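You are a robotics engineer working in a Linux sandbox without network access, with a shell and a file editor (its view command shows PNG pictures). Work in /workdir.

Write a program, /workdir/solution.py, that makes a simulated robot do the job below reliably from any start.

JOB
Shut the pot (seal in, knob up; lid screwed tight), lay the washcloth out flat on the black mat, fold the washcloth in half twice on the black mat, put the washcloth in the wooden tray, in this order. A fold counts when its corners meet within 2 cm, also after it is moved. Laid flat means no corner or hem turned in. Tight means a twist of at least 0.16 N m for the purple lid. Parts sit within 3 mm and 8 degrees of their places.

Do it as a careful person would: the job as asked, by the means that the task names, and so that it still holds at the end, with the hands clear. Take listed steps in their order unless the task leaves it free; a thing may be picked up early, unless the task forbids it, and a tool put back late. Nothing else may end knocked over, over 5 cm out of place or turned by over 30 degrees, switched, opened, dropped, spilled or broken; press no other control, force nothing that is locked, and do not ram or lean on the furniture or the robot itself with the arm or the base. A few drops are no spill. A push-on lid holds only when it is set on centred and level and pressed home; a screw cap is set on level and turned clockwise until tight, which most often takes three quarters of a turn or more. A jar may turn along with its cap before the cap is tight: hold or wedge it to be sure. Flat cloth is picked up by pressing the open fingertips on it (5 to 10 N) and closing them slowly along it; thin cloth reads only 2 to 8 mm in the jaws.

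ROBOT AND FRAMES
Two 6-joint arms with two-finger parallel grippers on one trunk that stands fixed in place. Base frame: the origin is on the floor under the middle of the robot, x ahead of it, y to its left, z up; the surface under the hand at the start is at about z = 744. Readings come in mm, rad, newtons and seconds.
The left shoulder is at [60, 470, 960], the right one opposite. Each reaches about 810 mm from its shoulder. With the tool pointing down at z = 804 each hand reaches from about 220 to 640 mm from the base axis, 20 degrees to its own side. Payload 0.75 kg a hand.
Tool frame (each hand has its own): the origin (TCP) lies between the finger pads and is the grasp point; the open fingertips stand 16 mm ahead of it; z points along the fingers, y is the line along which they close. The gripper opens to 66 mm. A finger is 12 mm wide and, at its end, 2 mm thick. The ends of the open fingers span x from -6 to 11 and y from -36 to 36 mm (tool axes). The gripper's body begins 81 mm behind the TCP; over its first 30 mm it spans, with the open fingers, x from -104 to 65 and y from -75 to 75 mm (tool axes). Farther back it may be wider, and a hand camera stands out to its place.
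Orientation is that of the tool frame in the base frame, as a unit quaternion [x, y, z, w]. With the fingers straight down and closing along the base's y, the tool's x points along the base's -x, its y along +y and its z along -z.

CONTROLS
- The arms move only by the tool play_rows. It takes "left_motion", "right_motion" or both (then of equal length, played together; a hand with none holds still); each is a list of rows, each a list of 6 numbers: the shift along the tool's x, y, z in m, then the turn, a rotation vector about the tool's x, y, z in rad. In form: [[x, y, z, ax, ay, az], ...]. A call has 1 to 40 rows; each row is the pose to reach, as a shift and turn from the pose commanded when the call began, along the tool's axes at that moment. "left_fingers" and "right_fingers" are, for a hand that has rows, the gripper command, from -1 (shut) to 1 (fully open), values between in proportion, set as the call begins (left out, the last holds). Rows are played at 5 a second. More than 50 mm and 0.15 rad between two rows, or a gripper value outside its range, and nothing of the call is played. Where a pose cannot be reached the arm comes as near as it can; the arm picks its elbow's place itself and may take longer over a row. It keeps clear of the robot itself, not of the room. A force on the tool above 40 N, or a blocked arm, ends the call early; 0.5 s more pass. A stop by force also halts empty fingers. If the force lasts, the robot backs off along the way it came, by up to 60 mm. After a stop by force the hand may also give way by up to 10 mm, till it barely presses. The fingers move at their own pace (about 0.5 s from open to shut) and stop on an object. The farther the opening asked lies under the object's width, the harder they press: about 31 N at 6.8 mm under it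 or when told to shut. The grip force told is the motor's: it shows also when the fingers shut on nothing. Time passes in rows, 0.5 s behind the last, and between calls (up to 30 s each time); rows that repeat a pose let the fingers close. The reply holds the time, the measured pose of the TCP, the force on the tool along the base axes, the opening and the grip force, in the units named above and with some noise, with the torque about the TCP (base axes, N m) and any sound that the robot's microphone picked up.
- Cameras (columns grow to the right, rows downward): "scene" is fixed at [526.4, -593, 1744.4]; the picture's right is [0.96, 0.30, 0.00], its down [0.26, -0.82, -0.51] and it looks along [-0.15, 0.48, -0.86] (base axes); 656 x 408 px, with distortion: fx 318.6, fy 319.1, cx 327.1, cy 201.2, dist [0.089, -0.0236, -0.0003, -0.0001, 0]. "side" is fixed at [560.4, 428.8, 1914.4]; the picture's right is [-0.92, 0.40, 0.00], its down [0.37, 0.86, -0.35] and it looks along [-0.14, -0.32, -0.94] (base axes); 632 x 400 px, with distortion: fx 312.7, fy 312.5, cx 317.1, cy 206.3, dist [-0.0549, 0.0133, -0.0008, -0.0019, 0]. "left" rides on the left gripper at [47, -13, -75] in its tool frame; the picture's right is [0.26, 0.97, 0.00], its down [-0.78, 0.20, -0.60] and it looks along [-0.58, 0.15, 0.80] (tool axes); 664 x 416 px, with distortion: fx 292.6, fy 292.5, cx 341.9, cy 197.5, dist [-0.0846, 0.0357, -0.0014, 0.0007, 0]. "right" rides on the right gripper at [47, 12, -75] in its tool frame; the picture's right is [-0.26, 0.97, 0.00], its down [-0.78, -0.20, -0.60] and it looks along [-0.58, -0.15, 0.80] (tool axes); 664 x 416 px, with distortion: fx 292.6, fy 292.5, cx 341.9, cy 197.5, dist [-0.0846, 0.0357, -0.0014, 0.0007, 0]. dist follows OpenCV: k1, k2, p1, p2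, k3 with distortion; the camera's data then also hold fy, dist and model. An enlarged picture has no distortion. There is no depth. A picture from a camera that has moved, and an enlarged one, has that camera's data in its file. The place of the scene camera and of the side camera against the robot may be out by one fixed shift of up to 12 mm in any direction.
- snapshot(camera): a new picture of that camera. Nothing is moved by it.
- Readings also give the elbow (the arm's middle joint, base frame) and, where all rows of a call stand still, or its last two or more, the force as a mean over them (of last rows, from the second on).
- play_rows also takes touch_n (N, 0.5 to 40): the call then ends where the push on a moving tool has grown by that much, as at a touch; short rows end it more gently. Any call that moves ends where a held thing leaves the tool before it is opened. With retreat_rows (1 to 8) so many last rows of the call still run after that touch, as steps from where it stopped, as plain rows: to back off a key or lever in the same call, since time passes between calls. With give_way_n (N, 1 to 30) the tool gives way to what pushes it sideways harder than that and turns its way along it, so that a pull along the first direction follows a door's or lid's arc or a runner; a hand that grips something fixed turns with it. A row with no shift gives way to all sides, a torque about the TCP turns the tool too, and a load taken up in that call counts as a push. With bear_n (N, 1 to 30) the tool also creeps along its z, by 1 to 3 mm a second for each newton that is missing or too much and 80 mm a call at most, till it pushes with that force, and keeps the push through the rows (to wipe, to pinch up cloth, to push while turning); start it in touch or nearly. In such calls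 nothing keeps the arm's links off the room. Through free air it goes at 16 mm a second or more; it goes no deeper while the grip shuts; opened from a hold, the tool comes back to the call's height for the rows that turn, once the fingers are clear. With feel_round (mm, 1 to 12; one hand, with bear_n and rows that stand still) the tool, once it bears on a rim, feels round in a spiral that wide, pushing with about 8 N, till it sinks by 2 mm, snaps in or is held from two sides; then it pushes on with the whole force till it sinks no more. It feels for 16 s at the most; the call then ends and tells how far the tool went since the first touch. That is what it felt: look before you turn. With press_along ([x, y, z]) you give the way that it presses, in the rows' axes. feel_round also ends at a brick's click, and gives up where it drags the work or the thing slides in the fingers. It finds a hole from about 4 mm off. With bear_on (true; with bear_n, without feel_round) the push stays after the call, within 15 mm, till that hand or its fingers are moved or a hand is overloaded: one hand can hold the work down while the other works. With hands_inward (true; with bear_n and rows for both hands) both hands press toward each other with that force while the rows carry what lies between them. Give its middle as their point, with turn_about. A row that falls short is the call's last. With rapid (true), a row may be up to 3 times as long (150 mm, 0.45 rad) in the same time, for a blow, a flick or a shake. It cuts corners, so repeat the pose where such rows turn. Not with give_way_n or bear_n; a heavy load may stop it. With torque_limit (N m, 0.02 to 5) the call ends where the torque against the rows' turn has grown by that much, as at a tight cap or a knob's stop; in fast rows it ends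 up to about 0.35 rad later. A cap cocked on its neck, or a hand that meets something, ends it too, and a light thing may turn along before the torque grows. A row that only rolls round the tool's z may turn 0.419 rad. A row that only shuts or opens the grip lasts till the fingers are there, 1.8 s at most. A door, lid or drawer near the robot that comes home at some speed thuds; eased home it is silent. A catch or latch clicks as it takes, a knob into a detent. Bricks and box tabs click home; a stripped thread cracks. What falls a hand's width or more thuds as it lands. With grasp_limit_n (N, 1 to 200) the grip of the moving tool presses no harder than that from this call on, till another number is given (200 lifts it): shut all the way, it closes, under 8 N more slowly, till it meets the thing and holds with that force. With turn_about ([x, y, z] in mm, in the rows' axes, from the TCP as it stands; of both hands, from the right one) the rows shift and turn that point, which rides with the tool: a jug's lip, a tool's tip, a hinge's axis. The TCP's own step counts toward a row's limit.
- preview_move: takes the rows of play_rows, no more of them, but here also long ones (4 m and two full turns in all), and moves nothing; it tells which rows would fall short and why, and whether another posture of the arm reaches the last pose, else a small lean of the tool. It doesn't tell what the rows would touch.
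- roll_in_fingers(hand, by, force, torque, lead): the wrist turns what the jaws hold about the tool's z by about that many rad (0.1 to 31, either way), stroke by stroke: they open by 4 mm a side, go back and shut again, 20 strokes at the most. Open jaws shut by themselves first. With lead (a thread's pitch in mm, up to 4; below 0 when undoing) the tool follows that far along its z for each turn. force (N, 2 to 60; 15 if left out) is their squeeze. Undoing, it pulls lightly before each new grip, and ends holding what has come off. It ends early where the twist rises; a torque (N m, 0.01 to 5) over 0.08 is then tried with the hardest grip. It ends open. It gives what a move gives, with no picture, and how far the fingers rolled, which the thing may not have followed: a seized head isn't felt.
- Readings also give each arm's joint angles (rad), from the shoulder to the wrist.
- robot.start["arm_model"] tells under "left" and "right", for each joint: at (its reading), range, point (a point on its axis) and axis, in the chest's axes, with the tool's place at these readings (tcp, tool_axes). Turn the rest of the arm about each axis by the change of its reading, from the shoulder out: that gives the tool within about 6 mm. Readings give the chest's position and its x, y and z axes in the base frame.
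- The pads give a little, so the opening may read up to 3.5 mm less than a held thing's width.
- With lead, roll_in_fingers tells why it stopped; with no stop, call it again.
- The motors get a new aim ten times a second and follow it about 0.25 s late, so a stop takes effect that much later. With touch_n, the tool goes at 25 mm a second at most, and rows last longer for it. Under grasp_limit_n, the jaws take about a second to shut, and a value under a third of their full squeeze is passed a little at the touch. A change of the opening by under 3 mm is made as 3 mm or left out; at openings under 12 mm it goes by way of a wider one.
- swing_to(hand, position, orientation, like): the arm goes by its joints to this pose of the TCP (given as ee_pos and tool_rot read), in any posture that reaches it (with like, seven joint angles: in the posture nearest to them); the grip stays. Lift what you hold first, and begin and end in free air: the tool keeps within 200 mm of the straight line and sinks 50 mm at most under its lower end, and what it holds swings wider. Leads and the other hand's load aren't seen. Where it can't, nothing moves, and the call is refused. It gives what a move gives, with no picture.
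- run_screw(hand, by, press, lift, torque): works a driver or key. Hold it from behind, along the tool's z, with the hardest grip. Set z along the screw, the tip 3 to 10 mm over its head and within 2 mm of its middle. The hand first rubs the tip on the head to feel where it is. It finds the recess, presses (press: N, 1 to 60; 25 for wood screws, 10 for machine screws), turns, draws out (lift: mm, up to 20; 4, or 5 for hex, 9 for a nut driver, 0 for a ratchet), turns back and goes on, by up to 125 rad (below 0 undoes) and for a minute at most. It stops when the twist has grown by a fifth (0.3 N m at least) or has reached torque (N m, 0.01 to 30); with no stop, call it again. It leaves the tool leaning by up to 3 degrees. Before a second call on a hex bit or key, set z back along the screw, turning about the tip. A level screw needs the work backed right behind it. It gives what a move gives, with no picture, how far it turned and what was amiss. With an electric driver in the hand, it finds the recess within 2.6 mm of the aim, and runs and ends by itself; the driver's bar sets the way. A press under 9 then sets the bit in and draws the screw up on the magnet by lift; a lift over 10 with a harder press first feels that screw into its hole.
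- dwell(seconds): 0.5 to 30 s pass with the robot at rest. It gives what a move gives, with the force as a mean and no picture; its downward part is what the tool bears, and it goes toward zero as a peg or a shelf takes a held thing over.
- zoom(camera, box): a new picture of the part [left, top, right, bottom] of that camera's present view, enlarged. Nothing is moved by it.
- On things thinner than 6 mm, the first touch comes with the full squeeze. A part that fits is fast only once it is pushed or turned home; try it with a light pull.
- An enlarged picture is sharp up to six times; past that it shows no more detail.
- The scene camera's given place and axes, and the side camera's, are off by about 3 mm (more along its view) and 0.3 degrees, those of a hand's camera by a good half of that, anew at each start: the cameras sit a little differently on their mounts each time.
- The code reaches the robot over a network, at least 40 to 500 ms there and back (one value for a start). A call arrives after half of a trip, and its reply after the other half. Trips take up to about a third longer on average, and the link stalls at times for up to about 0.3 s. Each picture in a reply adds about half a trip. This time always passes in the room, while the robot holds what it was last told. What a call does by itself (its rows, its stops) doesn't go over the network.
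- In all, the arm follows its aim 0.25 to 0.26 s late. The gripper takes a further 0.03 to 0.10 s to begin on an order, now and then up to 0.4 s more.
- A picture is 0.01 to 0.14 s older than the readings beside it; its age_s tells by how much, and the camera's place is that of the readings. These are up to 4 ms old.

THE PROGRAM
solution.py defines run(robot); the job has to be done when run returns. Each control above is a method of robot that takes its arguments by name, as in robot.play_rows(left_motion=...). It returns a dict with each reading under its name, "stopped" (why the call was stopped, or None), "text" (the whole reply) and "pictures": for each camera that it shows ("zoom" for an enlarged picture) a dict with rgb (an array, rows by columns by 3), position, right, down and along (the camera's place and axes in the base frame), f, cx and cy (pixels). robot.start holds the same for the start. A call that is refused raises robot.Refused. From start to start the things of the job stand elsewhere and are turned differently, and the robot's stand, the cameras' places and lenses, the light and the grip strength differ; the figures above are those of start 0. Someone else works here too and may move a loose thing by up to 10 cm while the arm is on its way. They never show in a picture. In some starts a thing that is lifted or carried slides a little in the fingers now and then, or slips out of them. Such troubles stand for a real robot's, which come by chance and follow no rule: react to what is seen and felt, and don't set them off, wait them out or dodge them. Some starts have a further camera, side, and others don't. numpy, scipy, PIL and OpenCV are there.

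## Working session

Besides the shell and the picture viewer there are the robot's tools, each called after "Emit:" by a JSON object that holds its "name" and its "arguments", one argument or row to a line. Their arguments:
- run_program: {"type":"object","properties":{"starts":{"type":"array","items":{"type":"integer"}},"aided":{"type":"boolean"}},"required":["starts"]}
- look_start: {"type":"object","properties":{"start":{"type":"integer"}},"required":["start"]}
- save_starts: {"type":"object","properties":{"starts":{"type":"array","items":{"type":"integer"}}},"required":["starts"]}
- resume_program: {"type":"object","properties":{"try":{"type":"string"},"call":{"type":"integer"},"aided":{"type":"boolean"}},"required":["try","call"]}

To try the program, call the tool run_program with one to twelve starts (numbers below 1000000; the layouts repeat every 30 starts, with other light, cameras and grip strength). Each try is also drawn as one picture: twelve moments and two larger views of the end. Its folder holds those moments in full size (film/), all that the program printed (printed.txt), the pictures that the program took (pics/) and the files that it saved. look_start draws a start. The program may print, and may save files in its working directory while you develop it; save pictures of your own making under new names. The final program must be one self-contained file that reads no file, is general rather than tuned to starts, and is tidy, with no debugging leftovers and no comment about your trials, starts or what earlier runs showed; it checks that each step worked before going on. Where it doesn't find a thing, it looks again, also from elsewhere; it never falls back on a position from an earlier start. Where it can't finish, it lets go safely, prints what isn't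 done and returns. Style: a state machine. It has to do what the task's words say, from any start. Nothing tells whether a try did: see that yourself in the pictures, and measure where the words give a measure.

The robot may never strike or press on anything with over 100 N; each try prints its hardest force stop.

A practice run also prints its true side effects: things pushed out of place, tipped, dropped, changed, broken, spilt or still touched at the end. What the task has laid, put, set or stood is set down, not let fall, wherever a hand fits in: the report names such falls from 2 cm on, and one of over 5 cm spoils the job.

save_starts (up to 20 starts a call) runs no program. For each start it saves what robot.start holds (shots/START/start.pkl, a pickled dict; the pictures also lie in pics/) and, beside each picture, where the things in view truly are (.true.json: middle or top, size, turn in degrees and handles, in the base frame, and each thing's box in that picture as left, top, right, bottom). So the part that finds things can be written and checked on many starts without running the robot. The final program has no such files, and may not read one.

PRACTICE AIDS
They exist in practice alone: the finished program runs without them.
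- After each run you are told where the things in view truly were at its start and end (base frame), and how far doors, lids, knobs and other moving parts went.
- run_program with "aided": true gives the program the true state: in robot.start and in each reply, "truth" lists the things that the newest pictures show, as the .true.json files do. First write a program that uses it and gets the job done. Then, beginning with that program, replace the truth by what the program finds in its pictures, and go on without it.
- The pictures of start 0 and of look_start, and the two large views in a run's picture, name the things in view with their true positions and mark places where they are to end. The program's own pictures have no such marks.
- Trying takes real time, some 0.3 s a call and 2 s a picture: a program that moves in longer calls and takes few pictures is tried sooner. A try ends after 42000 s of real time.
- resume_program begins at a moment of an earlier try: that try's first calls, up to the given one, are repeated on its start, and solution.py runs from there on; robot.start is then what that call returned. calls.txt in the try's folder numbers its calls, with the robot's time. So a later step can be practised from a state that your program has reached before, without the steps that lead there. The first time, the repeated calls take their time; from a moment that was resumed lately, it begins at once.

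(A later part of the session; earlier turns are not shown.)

```bash
cd /workdir && cat src/75_cloth.py
```

```text
class ClothWork:
    """Spreads, folds and stows the cloth."""

    LEFTWARDS = np.pi / 2
    NEARER, RIGHTWARDS = np.array([-1.0, 0.0]), np.array([0.0, -1.0])
    # The upper half is laid a little beyond the lower: that lifts the fold, so that a finger gets under it.
    OVERLAP = np.array([9.0, -1.0])

    def __init__(self, rig, mat, pot):
        self.rig, self.mat, self.pot = rig, mat, pot
        self.hands = Hands(rig)
        self.left, self.right = self.hands.both
        self.lead, self.helper = self.hands.both
        self.view = self.sheet = self.hem = self.tail = self.tail_place = self.tray = None
        self.hanging, self.misses = 0.0, 0
        self.tried = []

    def see(self, cameras, centre, half, z=CLOTH_Z):
        """The cloth round centre, as these cameras show it from where they are."""
        plan = Plan(centre, half, 1.0 if np.max(half) < 160 else 1.5)
        box = at_height(plan.xy[::10, ::10].reshape(-1, 2), z)
        view = ClothView(plan, [self.rig.look_at(camera, box) for camera in cameras], z)
        log_cloth(self.rig)  # DEV
        return view

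    def watch(self, hands, centre, half, z=CLOTH_Z):
        """The cloth round centre, seen from above by these hands and by the scene camera."""
        arms = [hand.arm for hand in hands]
        self.rig.move({arm: [lifted(arm, 860), halfway(arm, lifted(arm, 860), watch_pose(arm, centre)),
                             watch_pose(arm, centre)] for arm in arms},
                      speed=200, rest=2, openings={arm: FULL_OPENING for arm in arms})
        view = self.see([arm.name for arm in arms] + ["scene"], centre, half, z)
        if not view.found:
            raise Trouble("the cloth is not where it was")
        return view

    def locate(self):
        """Where the cloth lies, roughly."""
        park(self.rig)
        scene = self.rig.look("scene")
        self.mat = find_mat(scene) or self.mat
        plan = Plan(self.mat.place([30, 0]), [280, 620], 3)
        view = ClothView(plan, [scene])
        for arm, side in ((self.rig.left, 380), (self.rig.right, -380), (self.rig.left, 0)):
            if not view.found:
                self.rig.move({arm: watch_pose(arm, self.mat.place([0, side]))}, speed=200, rest=2)
                view = ClothView(plan, [self.rig.look(arm.name)])
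        if not view.found:
            raise Trouble("the cloth was not found")
        return view.middle

    def look(self, centre=None, half=260):
        centre = self.locate() if centre is None else centre
        hands = [hand for hand in self.hands.both if hand.arm.side * centre[1] > -200]
        self.view = self.watch(hands, centre, half)
        self.sheet = Sheet(self.view)

    def floor(self, spot):
        """The height of what the cloth lies on at this spot, over the mat's."""
        if self.tray is not None and (np.abs(self.tray.local(spot.place)) < TRAY_HALF).all():
            return TRAY_FLOOR_Z - MAT_Z
        on_mat = any(self.mat.holds(spot.place + depth * spot.inward, -3) for depth in (-8, Hand.SCOOP_DEPTH))
        return 0.0 if on_mat else TABLE_Z - MAT_Z

    def look_closely(self, spots, plan, z=CLOTH_Z):
        """Brings each hand over its spot, as plan(hand, spot) tells; returns the spots as they show from there."""
        self.hands.hover({hand: plan(hand, spot) for hand, spot in spots.items()})
        seen = {}
        for hand, spot in spots.items():
            view = self.see([hand.arm.name], spot.place + 20 * spot.inward, 80, z)
            seen[hand] = spot.seen_in(view) if view.found else None
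            if seen[hand] is None:
                raise Trouble("from close by the cloth does not look as it did")
            log("  close look", hand.arm.name, spot.place, seen[hand].place - spot.place, "err", corner_error(self.rig, seen[hand].place))  # DEV
        return seen

    def take(self, spots, plan, z=CLOTH_Z):
        """Pinches each hand's spot as plan(hand, spot) tells, after a close look; returns the spots as seen then."""
        spots, empty = dict(spots), list(spots)
        for self.misses in range(3):
            spots.update(self.look_closely({hand: spots[hand] for hand in empty}, plan, z))
            self.hands.pinch({hand: plan(hand, spots[hand]) for hand in empty})
            empty = [hand for hand in empty if not hand.holds]
            if not empty:
                self.misses = 0
                return spots
            self.hands.release(empty)
        self.misses = 0
        raise Trouble("the fingers closed on nothing")

    def take_corner(self, hand, corner, way, legs):
        """Scoops a corner across the first of these hems that lies straight, since a scooped tip may stay turned in."""
        def plan(hand, corner):
            for spot in [corner.beside(leg) for leg in legs if corner.hems[leg] > 30] + [corner.tip]:
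                depth = Hand.SCOOP_DEPTH + 3 * self.misses
                pinch = hand.plan_scoop(spot, self.floor(spot), (way,), depth)
                if pinch is not None:
                    return pinch
            return None

        return self.take({hand: corner}, plan)[hand]

    def edges(self):
        """Places to pick the cloth up by. Best is a hem beside a corner: it then hangs with one corner lowest."""
        view, choices = self.view, []
        for corner in view.true_corners:
            for way, run in zip((1, -1), corner.hems):
                if run >= 54:
                    distance = min(run - 12, 78)
                    choices.append((400 + 50 * corner.score + distance, Edge(corner.view, corner.index + way * distance // 2)))
        for index in range(0, len(view.outline), 8):
            beside = view.along(index, np.arange(-24, 25, 4))
            if view.clear[index] and all(length(corner.place - beside[6]) > 50 for corner in view.corners):
                choices.append((length(beside[6] - view.middle) - 12 * fit_line(beside)[2], Edge(view, index)))
        return [edge for _, edge in sorted(choices, key=lambda choice: -choice[0])
                if length(edge.place - self.pot[:2]) > 75 and all(length(edge.place - p) > 25 for p in self.tried[-3:])]

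    def pick_up(self):
        """Takes the cloth by an edge, with the hand that leans least for it, and lifts it clear."""
        def plan(hand, edge):
            return hand.plan_scoop(edge, self.floor(edge), depth=Hand.FULL_DEPTH)

        for edge in self.edges():
            pinches = {hand: plan(hand, edge) for hand in self.hands.both}
            leans = {hand: length(pinch.stance[4:]) for hand, pinch in pinches.items() if pinch is not None}
            if leans:
                break
        else:
            raise Trouble("the cloth is out of reach")
        self.tried.append(edge.place)
        self.lead, self.helper = self.hands.both[::1 if min(leans, key=leans.get) is self.left else -1]
        park(self.rig, [self.helper.arm])
        self.take({self.lead: edge}, plan)
        self.hands.carry([self.hands.raised([self.lead], 60),
                          {self.lead: stance(self.view.middle, 400, self.lead.stance[3])}], 180)

    def trail(self):
        """Lets the cloth hang and drags it over the mat, so that its lowest corner trails flat before the other hand.

        Returns whether it hung long enough to be stretched between that corner and the hand."""
        hand, eye, side = self.lead, self.helper.arm, self.lead.arm.side
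        x, y = self.mat.centre
        place = np.array([x - 110, y / 2 + side * 60])
        self.hands.carry([{hand: stance(place, 450, hand.arm.azimuth(place))}], 180)
        self.rig.move({eye: aim_pose(eye, eye.shoulder + [230, side * 40, -10], hand.place - 260 * UP)}, speed=200, rest=2)
        self.hanging = hanging = hanging_length(self.rig.look(eye.name), hand.place)
        log("HANG", hand.arm.name, self.hanging, hang_truth(self.rig, hand.place))  # DEV
        if hanging < 120:
            raise Trouble("the cloth does not hang from the hand")
        park(self.rig, [eye])
        self.tail_place = np.array([np.clip(x - 140, 350, 420), np.clip(-side * 60, y - 110, y + 110)])
        way = heading(side * np.arcsin(min((170 + side * (y - self.tail_place[1])) / 360, 0.7)))

        def dragged(distance, z):
            return {hand: stance(self.tail_place + distance * way, z, hand.stance[3])}

        self.hands.carry([dragged(-130, hanging + 30)], 180, rest=3)
        self.hands.carry([dragged(10, hanging - 45), dragged(hanging - 50, 90), dragged(hanging - 10, 20)])
        return hanging > 285

    def stretch(self):
        """Takes the trailing corner too and drags the cloth sideways on, so that a neighbouring corner trails."""
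        head, hands = self.lead.place[:2], self.hands
        view = self.watch([self.helper], 0.8 * self.tail_place + 0.2 * head, 190)
        ends = [corner for corner in view.true_corners + view.corners
                if length(corner.place - head) > np.linalg.norm(view.outline - head, axis=1).max() - 20]
        if not ends:
            raise Trouble("no corner trails")
        self.tail = self.take_corner(self.helper, ends[0], self.lead.arm.side, np.argsort(ends[0].hems)[::-1])
        span = self.left.stance[:2] - self.right.stance[:2]
        width, turned = max(length(span), self.hanging - 20), self.LEFTWARDS - bearing(span)
        yaws = {self.lead: self.lead.stance[3] + turned, self.helper: self.helper.stance[3]}
        x, y = np.clip(self.mat.centre[0] - 220, 265, 330), self.mat.centre[1] - 5

        def dragged(distance, z):
            return {hand: stance([x + distance, y + hand.arm.side * width / 2], z, yaw) for hand, yaw in yaws.items()}

        hands.carry([hands.raised(yaws, 180), dragged(0, 280)], rest=4)
        hands.carry([dragged(120, 185), dragged(300, 70), dragged(340, 20)])
        hands.release([self.lead])

    def take_neighbour(self):
        """Takes the corner that now trails; the stripes tell which hem joins it to the one that is held."""
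        held, side = self.helper.place[:2], self.lead.arm.side
        view = self.watch([self.lead], held + [-170, side * 150], 200)
        corners = [corner for corner in view.true_corners + view.corners
                   if 190 < length(corner.place - held) < 310 and (corner.legs @ unit(held - corner.place)).max() > 0.75]
        if not corners:
            raise Trouble("no second corner trails")
        corner = min(corners, key=lambda corner: corner.place[0] - 60 * corner.score)
        leg = corner.leg_along(held - corner.place)
        corner = self.take_corner(self.lead, corner, -side, [leg])
        tail_leg = self.tail.striped if leg == corner.striped else 1 - self.tail.striped
        self.hem = Hem({self.lead: corner, self.helper: self.tail},
                       {self.lead: corner.legs[leg], self.helper: self.tail.legs[tail_leg]})

    def take_hem(self, turn_over):
        """Takes a hem of a cloth that lies nearly open, beside its best two corners; False if none is within reach."""
        def way(hand, corner):
            return corner.leg_along(hand.arm.side * (b.place - a.place))

        def plan(hand, corner):
            spot = corner.beside(way(hand, corner))
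            turn_of_hand = -np.sign(across(hand.arm.side * (b.place - a.place)) @ corner.inward)
            return hand.plan_scoop(spot, self.floor(spot), (turn_of_hand,), Hand.SCOOP_DEPTH + 3 * self.misses)

        def cost(pair):
            a, b = pair
            return nearness * (a.place[0] + b.place[0]) + 0.02 * (b.place[1] - a.place[1]) + sum(c.score < 0.45 for c in pair) * 3

        whole = self.sheet.measures(CLOTH_SIDE, CLOTH_SIDE, 13, 12, 25)
        far_hem_fine = whole and max(self.sheet.far_left.gap, self.sheet.far_right.gap) < 8
        nearness = 0.02 if far_hem_fine and not turn_over else -0.02
        corners = self.sheet.corners if self.sheet.measures(CLOTH_SIDE, CLOTH_SIDE, 25, 20, 25) else self.view.true_corners
        pairs = [(a, b) for a in corners for b in corners
                 if 235 < length(a.place - b.place) < CLOTH_SIDE + 20 and a.place[1] > b.place[1] - 80]
        for a, b in sorted(pairs, key=cost):
            if plan(self.left, a) is not None and plan(self.right, b) is not None:
                taken = self.take({self.left: a, self.right: b}, plan)
                self.hem = Hem(taken, {hand: corner.legs[way(hand, corner)] for hand, corner in taken.items()})
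                return True
        return False

    @property
    def flat_place(self):
        """Where the middle of the open cloth is to lie: on the mat, and within both hands' reach."""
        return np.maximum(self.mat.centre - 45, [470, 0])

    def lay(self):
        """Lets the cloth hang by its hem and draws it flat over the mat, towards the robot."""
        hem, (x, y) = self.hem, self.flat_place
        near = x - CLOTH_SIDE / 2 + Hand.SCOOP_DEPTH
        far = min(near + 370, 735)

        def at(x, z, flips=Hem.HANGING):
            return hem.stances(np.array([x, y]), z, self.LEFTWARDS, flips)

        self.hands.carry([self.hands.raised(self.hands.both, 120), at(x, 310), at(far, 320)], rest=5)
        show_hands(self.rig, "hem", 200)  # DEV
        self.hands.carry([at(far - 10, 280), at(far - 80, 235), at(near + 50, 55, hem.trailing()),
                          at(near, 8, hem.trailing())], 130)
        self.hands.lay_corners(self.hands.both, self.NEARER, 5)
        self.look(self.flat_place, 210)

    @property
    def lies_flat(self):
        """Whether the cloth lies open on the mat, square to the robot, with no corner or hem turned in."""
        return (self.sheet.measures(CLOTH_SIDE, CLOTH_SIDE, 13, 12, 8) and abs(self.sheet.turn) < 0.3
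                and self.lies_on_mat and length(self.sheet.middle - self.flat_place) < 75)

    @property
    def lies_on_mat(self):
        return all(self.mat.holds(place, -3) for place in self.sheet.places)

    @property
    def lies_halved(self):
        return self.sheet.measures(CLOTH_SIDE / 2, CLOTH_SIDE, 18, 10, 12) and abs(self.sheet.turn) < 0.3

    @property
    def lies_quartered(self):
        return self.sheet.measures(CLOTH_SIDE / 2, CLOTH_SIDE / 2, 18, 14, 14)

    def lay_fold(self, end, way):
        """Lifts the ridge that both hands hold, so that the halves hang together, and draws them along way to end."""
        hands, run = self.hands, 195
        span = self.left.stance[:2] - self.right.stance[:2]
        turned = wrap(bearing(way) - np.pi / 2 - bearing(span), np.pi)
        axis, first = heading(bearing(span) + turned), {hand: hand.stance for hand in hands.both}

        def at(back, z):
            return {hand: stance(end - back * way + hand.arm.side * length(span) / 2 * axis, z, start[3] + turned, start[4:])
                    for hand, start in first.items()}

        hands.carry([hands.raised(first, 60), hands.raised(first, 175), at(run, 175)], 120, rest=4)
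        show_hands(self.rig, "hang", 130); rel(self.rig, "hang")  # DEV
        hands.carry([at(run - 10, 135), at(run - 60, 98), at(45, 42), at(0, 14)], 100, rest=2)
        hands.release(hands.both)

    def fold_once(self):
        """Pinches up the middle of both side hems and lays the fold towards the robot."""
        sheet = self.sheet
        rel(self.rig, "flat")  # DEV
        spots = {self.left: Spot.between(sheet.far_left, sheet.near_left),
                 self.right: Spot.between(sheet.near_right, sheet.far_right)}
        self.take({hand: Spot(spot.place + 2.5 * self.NEARER, spot.inward) for hand, spot in spots.items()},
                  lambda hand, spot: hand.plan_ridge(spot, 12, 1.5, 1))
        end = np.array([max(self.mat.centre[0] - 185, 330), self.mat.centre[1] - 55])
        self.lay_fold(end, self.NEARER)
        self.look(end - 60 * self.NEARER, [140, 210])
        rel(self.rig, "fold1")  # DEV
        if not (self.lies_halved and self.lies_on_mat):
            raise Trouble("the first fold is not neat")

    def take_end(self):
        """Takes the strip's left end by both corners; returns where its open corner lay."""
        far, near, z = self.left, self.right, CLOTH_Z + CLOTH_THICKNESS

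        def plan(hand, corner):
            if hand is far:
                return hand.plan_scoop(corner.beside(corner.leg_along(self.NEARER)), 0.0, (1,))
            spot = corner.beside(corner.leg_along(self.RIGHTWARDS), 16 + 6 * self.misses)
            return hand.plan_scoop(spot, 0.0, (1,), 16 + 2 * self.misses, 1.3)

        open_corner = self.look_closely({far: self.sheet.far_left}, plan, z)[far].place
        self.rig.move({far.arm: within_reach(far.arm, far.arm.pose.shifted(np.array([35, 45, 20])))})
        closed_corner = self.take({near: self.sheet.near_left}, plan, z)[near].place
        span = open_corner - closed_corner
        self.hands.slip_under(far, near, Rectangle(closed_corner, bearing(span)), length(span))
        return Rectangle(open_corner, bearing(span))

    def fold_twice(self):
        """Lets the strip hang by its left end, trails its tail over the mat, and brings that end back on top of it.

        The strip is turned a little on the way, so that the new fold comes to face the tray."""
        hands, far, near = self.hands, self.left, self.right
        rel(self.rig, "start")  # DEV
        start = self.take_end()
        rel(self.rig, "pinched")  # DEV
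        first = {hand: hand.stance for hand in hands.both}

        def at(end, back, z, lean=0.45, out=0.0):
            """The held end, this far back from where end has its open corner."""
            rises = {far: 0.0, near: np.interp(z, [13, 60, 160], [5, 0, -12])}
            leans = {far: np.array([0.0, -lean]), near: np.array([0.3, 0.45])}
            return {hand: stance(end.place(start.local(held[:2]) + [out, -back]), z + rises[hand],
                                 held[3] + end.yaw - start.yaw, leans[hand] @ end.axes) for hand, held in first.items()}

        folded = Rectangle(np.maximum(self.mat.centre - 105, [400, -20]), 0.25)
        tail = Rectangle(folded.place([CLOTH_SIDE / 4, CLOTH_SIDE / 4]), folded.yaw)
        hands.carry([at(start, 30, 130), at(tail, -105, 305)], 130, rest=5)
        rel(self.rig, "hang"); show_hands(self.rig, "hang", 130)  # DEV
        hands.carry([at(tail, -95, 272), at(tail, -25, 228), at(tail, 150, 160)], 110, rest=2)
        hands.carry([at(tail, 130, 138), at(tail, 85, 108, out=10)], 100, rest=2)
        rel(self.rig, "tail")  # DEV
        tail = self.find_tail(tail)
        hands.carry([at(tail, 75, 98, out=18)], 80, rest=2)
        dump('own', np.hstack([self.rig.look(n).rgb for n in (LEFT, RIGHT)]))  # DEV
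        tail = self.find_tail(tail)
        tail = Rectangle(tail.place(self.OVERLAP), tail.yaw)
        hands.carry([at(tail, 45, 62), at(tail, 15, 28, 0.65), at(tail, 0, 13, 0.8)], 80, rest=2)
        rel(self.rig, "placed")  # DEV
        hands.release([near], 20)
        hands.slip_out(far, tail.axes[1])
        self.look(tail.place([-CLOTH_SIDE / 4, -CLOTH_SIDE / 4]), 150)
        rel(self.rig, "fold2"); corner_shots(self, (LEFT, RIGHT), CLOTH_Z + 4)  # DEV
        if PARAMS.get('lax'): log("  neat", self.lies_quartered, self.lies_on_mat); return  # DEV
        if not (self.lies_quartered and self.lies_on_mat):
            raise Trouble("the second fold is not neat")

    def find_tail(self, tail):
        """The open corner of the strip's tail, midway between the tips of its two layers.

        The left hand sees it from under the end that it holds."""
        view = self.see([LEFT], tail.place([-15, -15]), 110, CLOTH_Z + CLOTH_THICKNESS)
        corners = [corner for corner in view.corners
                   if length(corner.place - tail.centre) < 75 and corner.inward @ unit(-tail.axes.sum(axis=0)) > 0.75]
        if not corners:
            log("TAIL not seen")  # DEV
            return tail
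        rough = max(corners, key=lambda corner: corner.place @ tail.axes.sum(axis=0))
        hem, edge = (fit_line(view.along(rough.index, way * np.arange(18, reach, 2)))[1] for way, reach in ((1, 44), (-1, 70)))
        yaw = tail.yaw + np.clip(wrap(bearing(across(edge) - 0.5 * hem) - tail.yaw), -0.15, 0.15)
        near = view.along(rough.index, np.arange(-36, 37, 2))
        outer, inner = (near[np.argmax(near @ heading(yaw + slant))] for slant in (0.3, np.pi / 2 - 0.3))
        log("TAIL off plan", tail.local((outer + inner) / 2), "turn", np.degrees(wrap(np.array([bearing(across(edge)), bearing(-hem)]) - tail.yaw)), "notch", inner - outer, "at", (outer + inner) / 2)  # DEV
        return Rectangle((outer + inner) / 2, yaw)

    def find_tray(self):
        pictures = [self.rig.look("scene")]
        if self.right.pinch is None:
            arm = self.rig.right
            self.rig.move({arm: watch_pose(arm, self.mat.place([20, -380]))}, speed=200, rest=2)
            pictures.append(self.rig.look(arm.name))
        return find_tray(pictures, self.mat)

    def stow(self):
        """Scoops the middle of the second fold and draws the cloth, low, over the rim and into the tray."""
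        hand, hands, depth = self.right, self.hands, 17.0
        park(self.rig, [self.rig.left])
        self.tray = self.find_tray()
        if self.tray is None:
            raise Trouble("the tray was not found")
        spot = self.take({hand: Spot.between(self.sheet.near_right, self.sheet.far_right)},
                         lambda hand, spot: hand.plan_scoop(spot, 0.0, (-1,), depth, 3, margin=8), CLOTH_Z + 3)[hand]
        rel(self.rig, "clamped")  # DEV
        first = hand.stance
        hands.carry([{hand: first + np.r_[-distance * spot.inward, z, 0, 0, 0]} for distance, z in ((5, 15), (40, 36))], 80)
        tray = self.find_tray()
        if tray is not None and length(tray.centre - self.tray.centre) > 20:
            self.tray = tray
        end = self.tray.place([np.clip(self.tray.local(first[:2])[0], -45, 45), depth - CLOTH_SIDE / 4 - 4])

        def at(back, z):
            return {hand: stance(end + back * self.tray.axes[1], z, self.tray.yaw)}

        hands.carry([at(210, 45), at(110, 45), at(35, 35), at(0, 12)], 90, rest=2)
        rel(self.rig, "in tray")  # DEV
        hands.release([hand], 24)

    def check_stowed(self):
        self.view = self.watch([self.right], self.tray.centre, 190, TRAY_FLOOR_Z + 4)
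        self.sheet = Sheet(self.view)
        rel(self.rig, "stowed"); corner_shots(self, (RIGHT,), TRAY_FLOOR_Z + 6)  # DEV
        self.tray = self.find_tray() or self.tray
        if not (np.abs(self.tray.local(self.sheet.places)) < TRAY_HALF + 8).all():
            raise Trouble("the cloth does not lie within the tray")
        if not self.lies_quartered:
            raise Trouble("the folds have come apart")
```

```bash
cd /workdir && cat src/70_hand.py src/90_main.py
```

```text
def stance(nip, z, yaw, lean=(0.0, 0.0)):
    """Where a hand's nip is, over the mat; which way its camera looks; which way, and how far, its fingers point out."""
    return np.r_[nip[:2], z, yaw, lean]


def stance_pose(at, nip):
    axes = tool_axes(at[3], length(at[4:]), bearing(at[4:]))
    return Pose(at[:3] + MAT_Z * UP - axes @ nip, axes)


class Pinch:
    """A planned pinch. A scoop has one fingertip on the cloth and the other beside its edge, which it slips under."""

    PRESS = 6.0

    def __init__(self, landing, opening, inward, draw=(0.0, 0.0)):
        """The hand draws on its fingertips before it shuts them."""
        self.stance, self.opening, self.inward = landing, opening, inward
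        self.draw = at_height(draw, 0.0)
        self.nip = lowest_nip(landing[4:] @ heading(landing[3]))

    @property
    def pose(self):
        return stance_pose(self.stance, self.nip)


class Hand:
    """An arm that pinches and carries cloth, led by stances."""

    # The inner fingertip lands this far inside the hem: any deeper, and the hem is pinched double and stays creased.
    SCOOP_DEPTH, SCOOP_MARGIN, SCOOP_DRAW = 19.0, 6.5, 7.0
    FULL_DEPTH = 24.5
    # Between fingertips any closer together, the cloth is too stiff to buckle.
    RIDGE_OPENING = 44.0

    def __init__(self, arm):
        self.arm = arm
        self.stance = None
        self.pinch = None
        self.nip = lowest_nip(0.0)

    @property
    def place(self):
        pose = self.arm.pose
        return pose.p + pose.R @ self.nip

    @property
    def holds(self):
        return self.pinch is not None and self.arm.opening > 0.3

    def pose(self, at):
        """The stance's pose, turned back, leaning out or back and at last drawn in as reach demands."""
        azimuth = self.arm.azimuth(at)
        at, outward = np.r_[at[:3], np.clip(at[3], azimuth - 2.65, azimuth + 2.65), at[4:]], heading(azimuth)
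        for drawn in np.arange(0, 200, 8):
            for lean in sorted(np.arange(-0.6, 1.55 - at[4:] @ outward, 0.03), key=abs):
                pose = stance_pose(at + np.r_[-drawn * outward, 0, 0, lean * outward], self.nip)
                if self.arm.reaches(pose, self.arm.STRETCH - 5):
                    return pose
        raise Trouble(f"the {self.arm.name} hand cannot carry the cloth there")

    def level_stance(self, place, z, yaws, freedom, pitch=0.0, roll=np.zeros(2)):
        """The stance with both fingertips level at place but for roll, near this pitch and one of these yaws.

        None if it is out of reach."""
        choices = []
        for yaw in yaws:
            yaw = self.arm.azimuth(place) + wrap(yaw - self.arm.azimuth(place))
            for change in np.arange(-freedom, freedom + 0.01, 0.1):
                for tilt in sorted(np.arange(-0.6, 0.9, 0.05), key=lambda tilt: abs(tilt - pitch - 0.01)):
                    side = across(heading(yaw + change))
                    choice = stance(place, z, yaw + change, tilt * heading(yaw + change) + (roll @ side) * side)
                    if self.arm.reaches(stance_pose(choice, lowest_nip(tilt)), self.arm.STRETCH + 15):
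                        cost = tilt ** 2 + 2 * change ** 2 + 0.02 * abs(yaw - self.arm.azimuth(place))
                        choices.append((cost, len(choices), choice))
                        break
        return min(choices)[2] if choices else None

    def plan_scoop(self, spot, floor, ways=(-1, 1), depth=SCOOP_DEPTH, layers=1, pitch=0.0, margin=SCOOP_MARGIN):
        """Shuts across this spot of the cloth's outline, with the outer fingertip rolled down to the floor.

        On a fold the inner fingertip is kept where it landed, or it would drag the top layer along."""
        opening, inward, thickness = depth + margin, spot.inward, layers * CLOTH_THICKNESS
        middle = spot.place + (depth - opening / 2) * inward
        yaws = [bearing(inward) + way * np.pi / 2 for way in ways]
        landing = self.level_stance(middle, floor + 0.5 + thickness / 2, yaws, 0.4, pitch, thickness / opening * inward)
        if landing is None:
            return None
        inner = across(heading(landing[3]))
        inner *= np.sign(inner @ inward)
        return Pinch(landing, opening, inward, (self.SCOOP_DRAW if layers <= 1 else opening / 2) * inner)

    def plan_ridge(self, spot, depth, z, way, pitch=0.0):
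        """Shuts along the rim, so that the cloth rises in a ridge. way is 1 with the camera looking inwards, else -1."""
        landing = self.level_stance(spot.place + depth * spot.inward, z, [bearing(way * spot.inward)], 0.1, pitch)
        return None if landing is None else Pinch(landing, self.RIDGE_OPENING, spot.inward)


class Hem:
    """A hem that both hands hold by its scooped corners.

    Its axis is the bearing from the right hand to the left. A hand's flip tells how far the cloth has swung
    over under it: SAME_FACE as it was scooped, HANGING, or TURNED_OVER."""

    SAME_FACE, HANGING, TURNED_OVER = -1.0, 0.0, 1.0

    def __init__(self, corners, ways):
        """ways: for each hand, which way this hem ran from its corner when that was scooped."""
        self.width = CLOTH_SIDE
        self.sides, self.yaws, self.twists = {}, {}, {}
        for hand, way in ways.items():
            corner, pinch = corners[hand], hand.pinch
            side = self.sides[hand] = np.sign(across(way) @ corner.inward)
            self.width -= max((pinch.stance[:2] - corner.place) @ way, 8.0)
            self.yaws[hand] = pinch.stance[3] - bearing(pinch.inward) + side * np.pi / 2
            self.twists[hand] = side * np.clip(np.arcsin(np.clip(way @ pinch.inward, -1, 1)), 0.0, 1.1)

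    def stances(self, middle, z, axis, flips=HANGING):
        found = {}
        for hand, twist in self.twists.items():
            hanging = wrap(self.yaws[hand] + axis + (hand.arm.side + 1) * np.pi / 2)
            flip = flips[hand] if isinstance(flips, dict) else flips
            found[hand] = stance(middle + hand.arm.side * self.width / 2 * heading(axis), z, hanging + flip * twist)
        return found

    def trailing(self):
        """The flips with which the cloth lies to the right of the axis."""
        return {hand: self.SAME_FACE if side == hand.arm.side else self.TURNED_OVER
                for hand, side in self.sides.items()}


class Hands:
    """What both hands do with cloth."""

    GRIP, LOOSE = 30.0, 26.0

    def __init__(self, rig):
        self.rig = rig
        self.left, self.right = self.both = Hand(rig.left), Hand(rig.right)

    def hover(self, pinches):
        """Brings each open hand over the place of its pinch, a little back so that its camera sees that."""
        if None in pinches.values():
            raise Trouble("the cloth is out of reach")
        paths = {}
        for hand, pinch in pinches.items():
            goal = pinch.pose
            above = within_reach(hand.arm, goal.shifted(at_height(-20 * heading(pinch.stance[3]), 10.0) - 62 * goal.R[:, 2]))
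            paths[hand.arm] = [halfway(hand.arm, hand.arm.pose, above), above]
        if self.rig.move(paths, openings={arm: FULL_OPENING for arm in paths}, rest=2):
            raise Trouble("the hand did not get to the cloth")

    def land(self, pinches):
        """Presses the open fingertips down for each hand's pinch, all at once."""
        if None in pinches.values():
            raise Trouble("the cloth is out of reach")
        approach, landing = {}, {}
        for hand, pinch in pinches.items():
            arm, goal = hand.arm, pinch.pose
            pressed = arm.pushing(goal, -pinch.PRESS * UP)
            approach[arm] = [goal.shifted(10 * UP - 22 * goal.R[:, 2]), arm.pushing(goal, 12 * UP), arm.pushing(goal, 5 * UP)]
            landing[arm] = [arm.pushing(goal, 2 * UP), goal, pressed, pressed.shifted(pinch.draw)]
        if (self.rig.move(approach, openings={hand.arm: pinch.opening for hand, pinch in pinches.items()}, rest=1)
                or self.rig.move(landing, speed=30, rest=1, touching=True)):
            raise Trouble("the hand did not get to the cloth")

    def pinch(self, pinches):
        """Lands the fingertips and shuts them."""
        self.land(pinches)
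        for hand, pinch in pinches.items():
            hand.pinch, hand.nip = pinch, pinch.nip
            log("  landed", hand.arm.name, pinch.stance[:3], "off", hand.place - pinch.stance[:3] - MAT_Z * UP, "yaw", np.degrees(pinch.stance[3]), "lean", np.degrees(pinch.stance[4:]), "roll", np.degrees(hand.arm.pose.R[:2, 2] @ pinch.inward), hand.arm.force)  # DEV
        self.rig.shut([hand.arm for hand in pinches], self.GRIP)
        for hand, pinch in pinches.items():
            hand.stance = np.r_[hand.place - MAT_Z * UP, pinch.stance[3:]]
            log("  shut", hand.arm.name, hand.arm.opening, "moved", hand.stance[:3] - pinch.stance[:3], "roll", np.degrees(hand.arm.pose.R[:2, 2] @ pinch.inward), hand.arm.force)  # DEV
        peek(self.rig, [hand.arm for hand in pinches])  # DEV

    def carry(self, stops, speed=150.0, rest=1):
        """Leads the hands, in step, through the stops; each stop gives their stances."""
        hands = list(stops[0])
        goals = {hand.arm: [] for hand in hands}
        for stop in stops:
            changes = np.array([stop[hand] - hand.stance for hand in hands])
            steps = int(max(np.abs(changes[:, :3]).max() / 60, np.abs(changes[:, 3:]).max() / 0.4)) + 1
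            for hand in hands:
                goals[hand.arm] += [hand.pose(s) for s in np.linspace(hand.stance, stop[hand], steps + 1)[1:]]
                hand.stance = stop[hand]
        stopped = self.rig.move(goals, speed=speed, rest=rest, openings=dict.fromkeys(goals, 0), grasp_limit_n=200)
        for hand in hands: log("  carried", hand.arm.name, hand.arm.opening, hand.place - MAT_Z * UP, "off", hand.place - hand.stance[:3] - MAT_Z * UP, "yaw", np.degrees(hand.stance[3]), "tilt", np.degrees(tilt_of(hand.arm.pose.R)))  # DEV
        if stopped or not all(hand.holds for hand in hands):
            raise Trouble("the cloth slipped or the hand was stopped")

    def raised(self, hands, z):
        return {hand: np.r_[hand.stance[:2], z, hand.stance[3:]] for hand in hands}

    def release(self, hands, opening=32.0):
        """Opens the fingers and lifts them off the cloth."""
        arms = [hand.arm for hand in hands]
        self.rig.still(arms, 2, {arm: opening for arm in arms})
        for hand in hands:
            hand.pinch = None
        self.rig.move({arm: within_reach(arm, arm.pose.shifted(60 * UP)) for arm in arms}, speed=80)

    def lay_corners(self, hands, outward, z):
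        """Lets the scooped corners go and brushes each over at this height, across the fingers and outwards."""
        self.rig.still([hand.arm for hand in hands], 2, {hand.arm: self.LOOSE for hand in hands})
        paths = {}
        for hand in hands:
            hand.pinch = None
            way = across(heading(hand.stance[3]))
            way *= np.sign(way @ outward)
            low = z + abs(hand.arm.pose.R[2, 1]) * self.LOOSE / 2
            paths[hand.arm] = [hand.pose(np.r_[hand.stance[:2] + distance * way, height, hand.stance[3:]])
                               for distance, height in ((4, low), (20, low), (24, low + 60))]
        self.rig.move(paths, speed=70)

    def slip_under(self, hand, holder, end, width):
        """Takes both layers at the open corner of a folded end, whose other corner the holder has scooped.

        A fingertip only rides over a lower layer that lies flat. So the holder raises the hem, and the leaning hand
        puts one finger under it and follows it to the corner. end has its origin at the holder's corner."""
        arm, roll, wide, entry, last = hand.arm, 0.55, 52.0, 55.0, width - 25

        def under(along, depth=12.0, z=2.0, opening=wide):
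            """The lower fingertip is this deep under the hem."""
            return stance(end.place([along, -depth - opening / 2 * np.cos(roll)]),
                          z + (opening / 2 + 2) * np.sin(roll), end.yaw, -roll * end.axes[1])

        hand.nip = lowest_nip(0.0)
        self.carry([{holder: stance(holder.stance, 62, holder.stance[3], [0.3, 0.75] @ end.axes)}], 80)
        holder.stance = self.raised([holder], 20)[holder]
        way_in = [hand.pose(at) for at in (under(entry + 40, -30, 50), under(entry, -15, 8), under(entry, -8))]
        if (self.rig.move({arm: way_in}, speed=120, rest=1, openings={arm: wide})
                or self.rig.move({arm: hand.pose(under(entry))}, speed=40, rest=1)
                or self.rig.move({arm: hand.pose(under(last)), holder.arm: holder.pose(holder.stance)}, speed=50, rest=1)):
            raise Trouble("the finger did not get under the cloth")
        for opening in (wide * 2 / 3, wide / 3):
            hand.stance = under(last, opening=opening)
            self.rig.move({arm: hand.pose(hand.stance)}, openings={arm: opening}, rest=1)
        self.rig.shut([arm], self.GRIP)
        hand.pinch = Pinch(hand.stance, wide, -end.axes[1])
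        log("  shut", arm.name, arm.opening, "off", hand.place - MAT_Z * UP - hand.stance[:3])  # DEV
        peek(self.rig, [arm])  # DEV

    def slip_out(self, hand, outward):
        """Opens the leaning hand a little and draws its lower finger out from under the hem."""
        self.rig.still([hand.arm], 2, {hand.arm: 14})
        hand.pinch = None
        self.rig.move({hand.arm: [hand.pose(hand.stance + np.r_[distance * outward, rise, 0, 0, 0])
                                  for distance, rise in ((25, 4), (35, 60))]}, speed=70)

    def set_down(self, mat):
        """Brings whatever is still held over the mat, lowers it there and lets go."""
        empty = [hand for hand in self.both if hand.pinch is not None and not hand.holds]
        if empty:
            self.release(empty)
            park(self.rig, [hand.arm for hand in empty])
        hands = [hand for hand in self.both if hand.holds]
        if any(hand.place[2] > MAT_Z + 45 for hand in hands):
            middle = np.mean([hand.place[:2] for hand in hands], axis=0)
            shift = mat.place(np.clip(mat.local(middle), [-90, -110], [0, 110])) - middle
            paths = {}
            for hand in hands:
                arm, place = hand.arm, hand.place - MAT_Z * UP
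                yaw = arm.azimuth(place) + arm.roll(arm.pose)
                paths[arm] = [hand.pose(stance(place[:2] + shift, z, yaw)) for z in (max(place[2], 45), 25)]
            self.rig.move(paths, speed=120)
        if hands:
            self.release(hands)


class Job:
    """The state machine. Each state does one step, checks it and returns the next state."""

    STEPS = ("shut the pot", "lay the washcloth flat", "fold the washcloth twice", "put the washcloth in the tray")
    # For each state: how often it may be entered, and the state to go on with after trouble in it.
    STATES = {
        "survey": (3, "survey"),
        "look_into_pot": (10, "look_into_pot"),
        "insert_seal": (5, "look_into_pot"),
        "press_seal": (4, "look_into_pot"),
        "set_lid_on": (5, "set_lid_on"),
        "turn_lid": (10, "turn_lid"),
        "find_cloth": (20, "find_cloth"),
        "judge_cloth": (40, "find_cloth"),
        "trail": (16, "find_cloth"),
        "stretch": (12, "find_cloth"),
        "lay": (12, "find_cloth"),
        "fold_once": (6, "find_cloth"),
        "fold_twice": (5, "find_cloth"),
        "stow": (4, "find_cloth"),
    }

    def __init__(self, robot):
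        self.rig = Rig(robot)
        self.pot = self.cloth = None
        self.entered = dict.fromkeys(self.STATES, 0)
        self.steps_done = 0
        self.lid_turned = 0.0
        self.mends = 0

    def run(self, state="survey"):
        while state is not None and self.entered[state] < self.STATES[state][0]:
            enter_state(self, state)  # DEV
            self.entered[state] += 1
            try:
                state = getattr(self, state)()
            except Trouble as trouble:
                print(f"{state}: {trouble}")
                note_trouble(self, state, trouble)  # DEV
                self.let_go()
                state = self.STATES[state][1]
        self.let_go()
        park(self.rig)
        left = self.STEPS[self.steps_done:]
        print("Not done: " + "; ".join(left) if left else "Done.")

    def let_go(self):
        """Sets down what the hands hold."""
        try:
            if self.cloth is not None:
                self.cloth.hands.set_down(self.cloth.mat)
            elif self.pot is not None:
                self.pot.put_back()
        except Trouble as trouble:
            print(f"letting go: {trouble}")

    def survey(self):
        rig = self.rig
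        mat = find_mat(rig.first["scene"])
        if mat is None:
            park(rig)
            mat = find_mat(rig.look("scene"))
        if mat is None:
            raise Trouble("the mat was not found")
        note_mat(rig, mat)  # DEV
        if not calibrate_arms(rig, mat):
            raise Trouble("the hands' cameras do not agree on the mat")
        park(rig)
        walls = table_ends([rig.first["scene"], rig.look("scene")], mat) + [5, 22]
        log("walls", walls - mat.centre)  # DEV
        for arm in rig.arms:
            arm.walls = walls
        self.pot = PotWork(rig, mat)
        if PARAMS.get("skip_pot"): return skip_pot(self)  # DEV
        return "look_into_pot"

    def look_into_pot(self):
        empty = self.pot.find_open_pot()
        self.pot.make_room()
        return "insert_seal" if empty else "press_seal"

    def insert_seal(self):
        self.pot.insert_seal()
        return "look_into_pot"

    def press_seal(self):
        self.pot.press_seal()
        return "set_lid_on"

    def set_lid_on(self):
        self.pot.pot = self.pot.hover(POT, self.pot.pot)
        self.pot.set_lid_on()
        return "turn_lid"

    def turn_lid(self):
        turned, resisted = self.pot.turn_lid()
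        self.lid_turned += turned
        if not resisted or self.lid_turned < 1.5 * np.pi:
            return "turn_lid"
        self.steps_done = 1
        self.cloth = ClothWork(self.rig, self.pot.mat, self.pot.hover(CAPPED_POT, self.pot.pot))
        return "find_cloth"

    def find_cloth(self):
        self.steps_done = 1
        self.cloth.look()
        return "judge_cloth"

    def judge_cloth(self):
        """Picks the least that will get the cloth flat; three mends in a row that fail mean starting afresh."""
        cloth = self.cloth
        if cloth.lies_flat:
            self.steps_done = 2
            return "fold_once"
        self.mends += 1
        if self.mends <= 3 and cloth.view.area > 0.5 * CLOTH_SIDE ** 2 and cloth.take_hem(turn_over=self.mends == 2):
            return "lay"
        return "trail"

    def trail(self):
        self.mends = 0
        self.cloth.pick_up()
        if self.cloth.trail():
            return "stretch"
        self.let_go()
        return "find_cloth"

    def stretch(self):
        self.cloth.stretch()
        self.cloth.take_neighbour()
        return "lay"

    def lay(self):
        self.cloth.lay()
        return "judge_cloth"

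    def fold_once(self):
        self.mends = 0
        self.cloth.fold_once()
        return "fold_twice"

    def fold_twice(self):
        self.cloth.fold_twice()
        self.steps_done = 3
        return "stow"

    def stow(self):
        self.cloth.stow()
        self.cloth.check_stowed()
        self.steps_done = 4
        return None


def run(robot):
    return dev_run(robot)  # DEV
    Job(robot).run()
```

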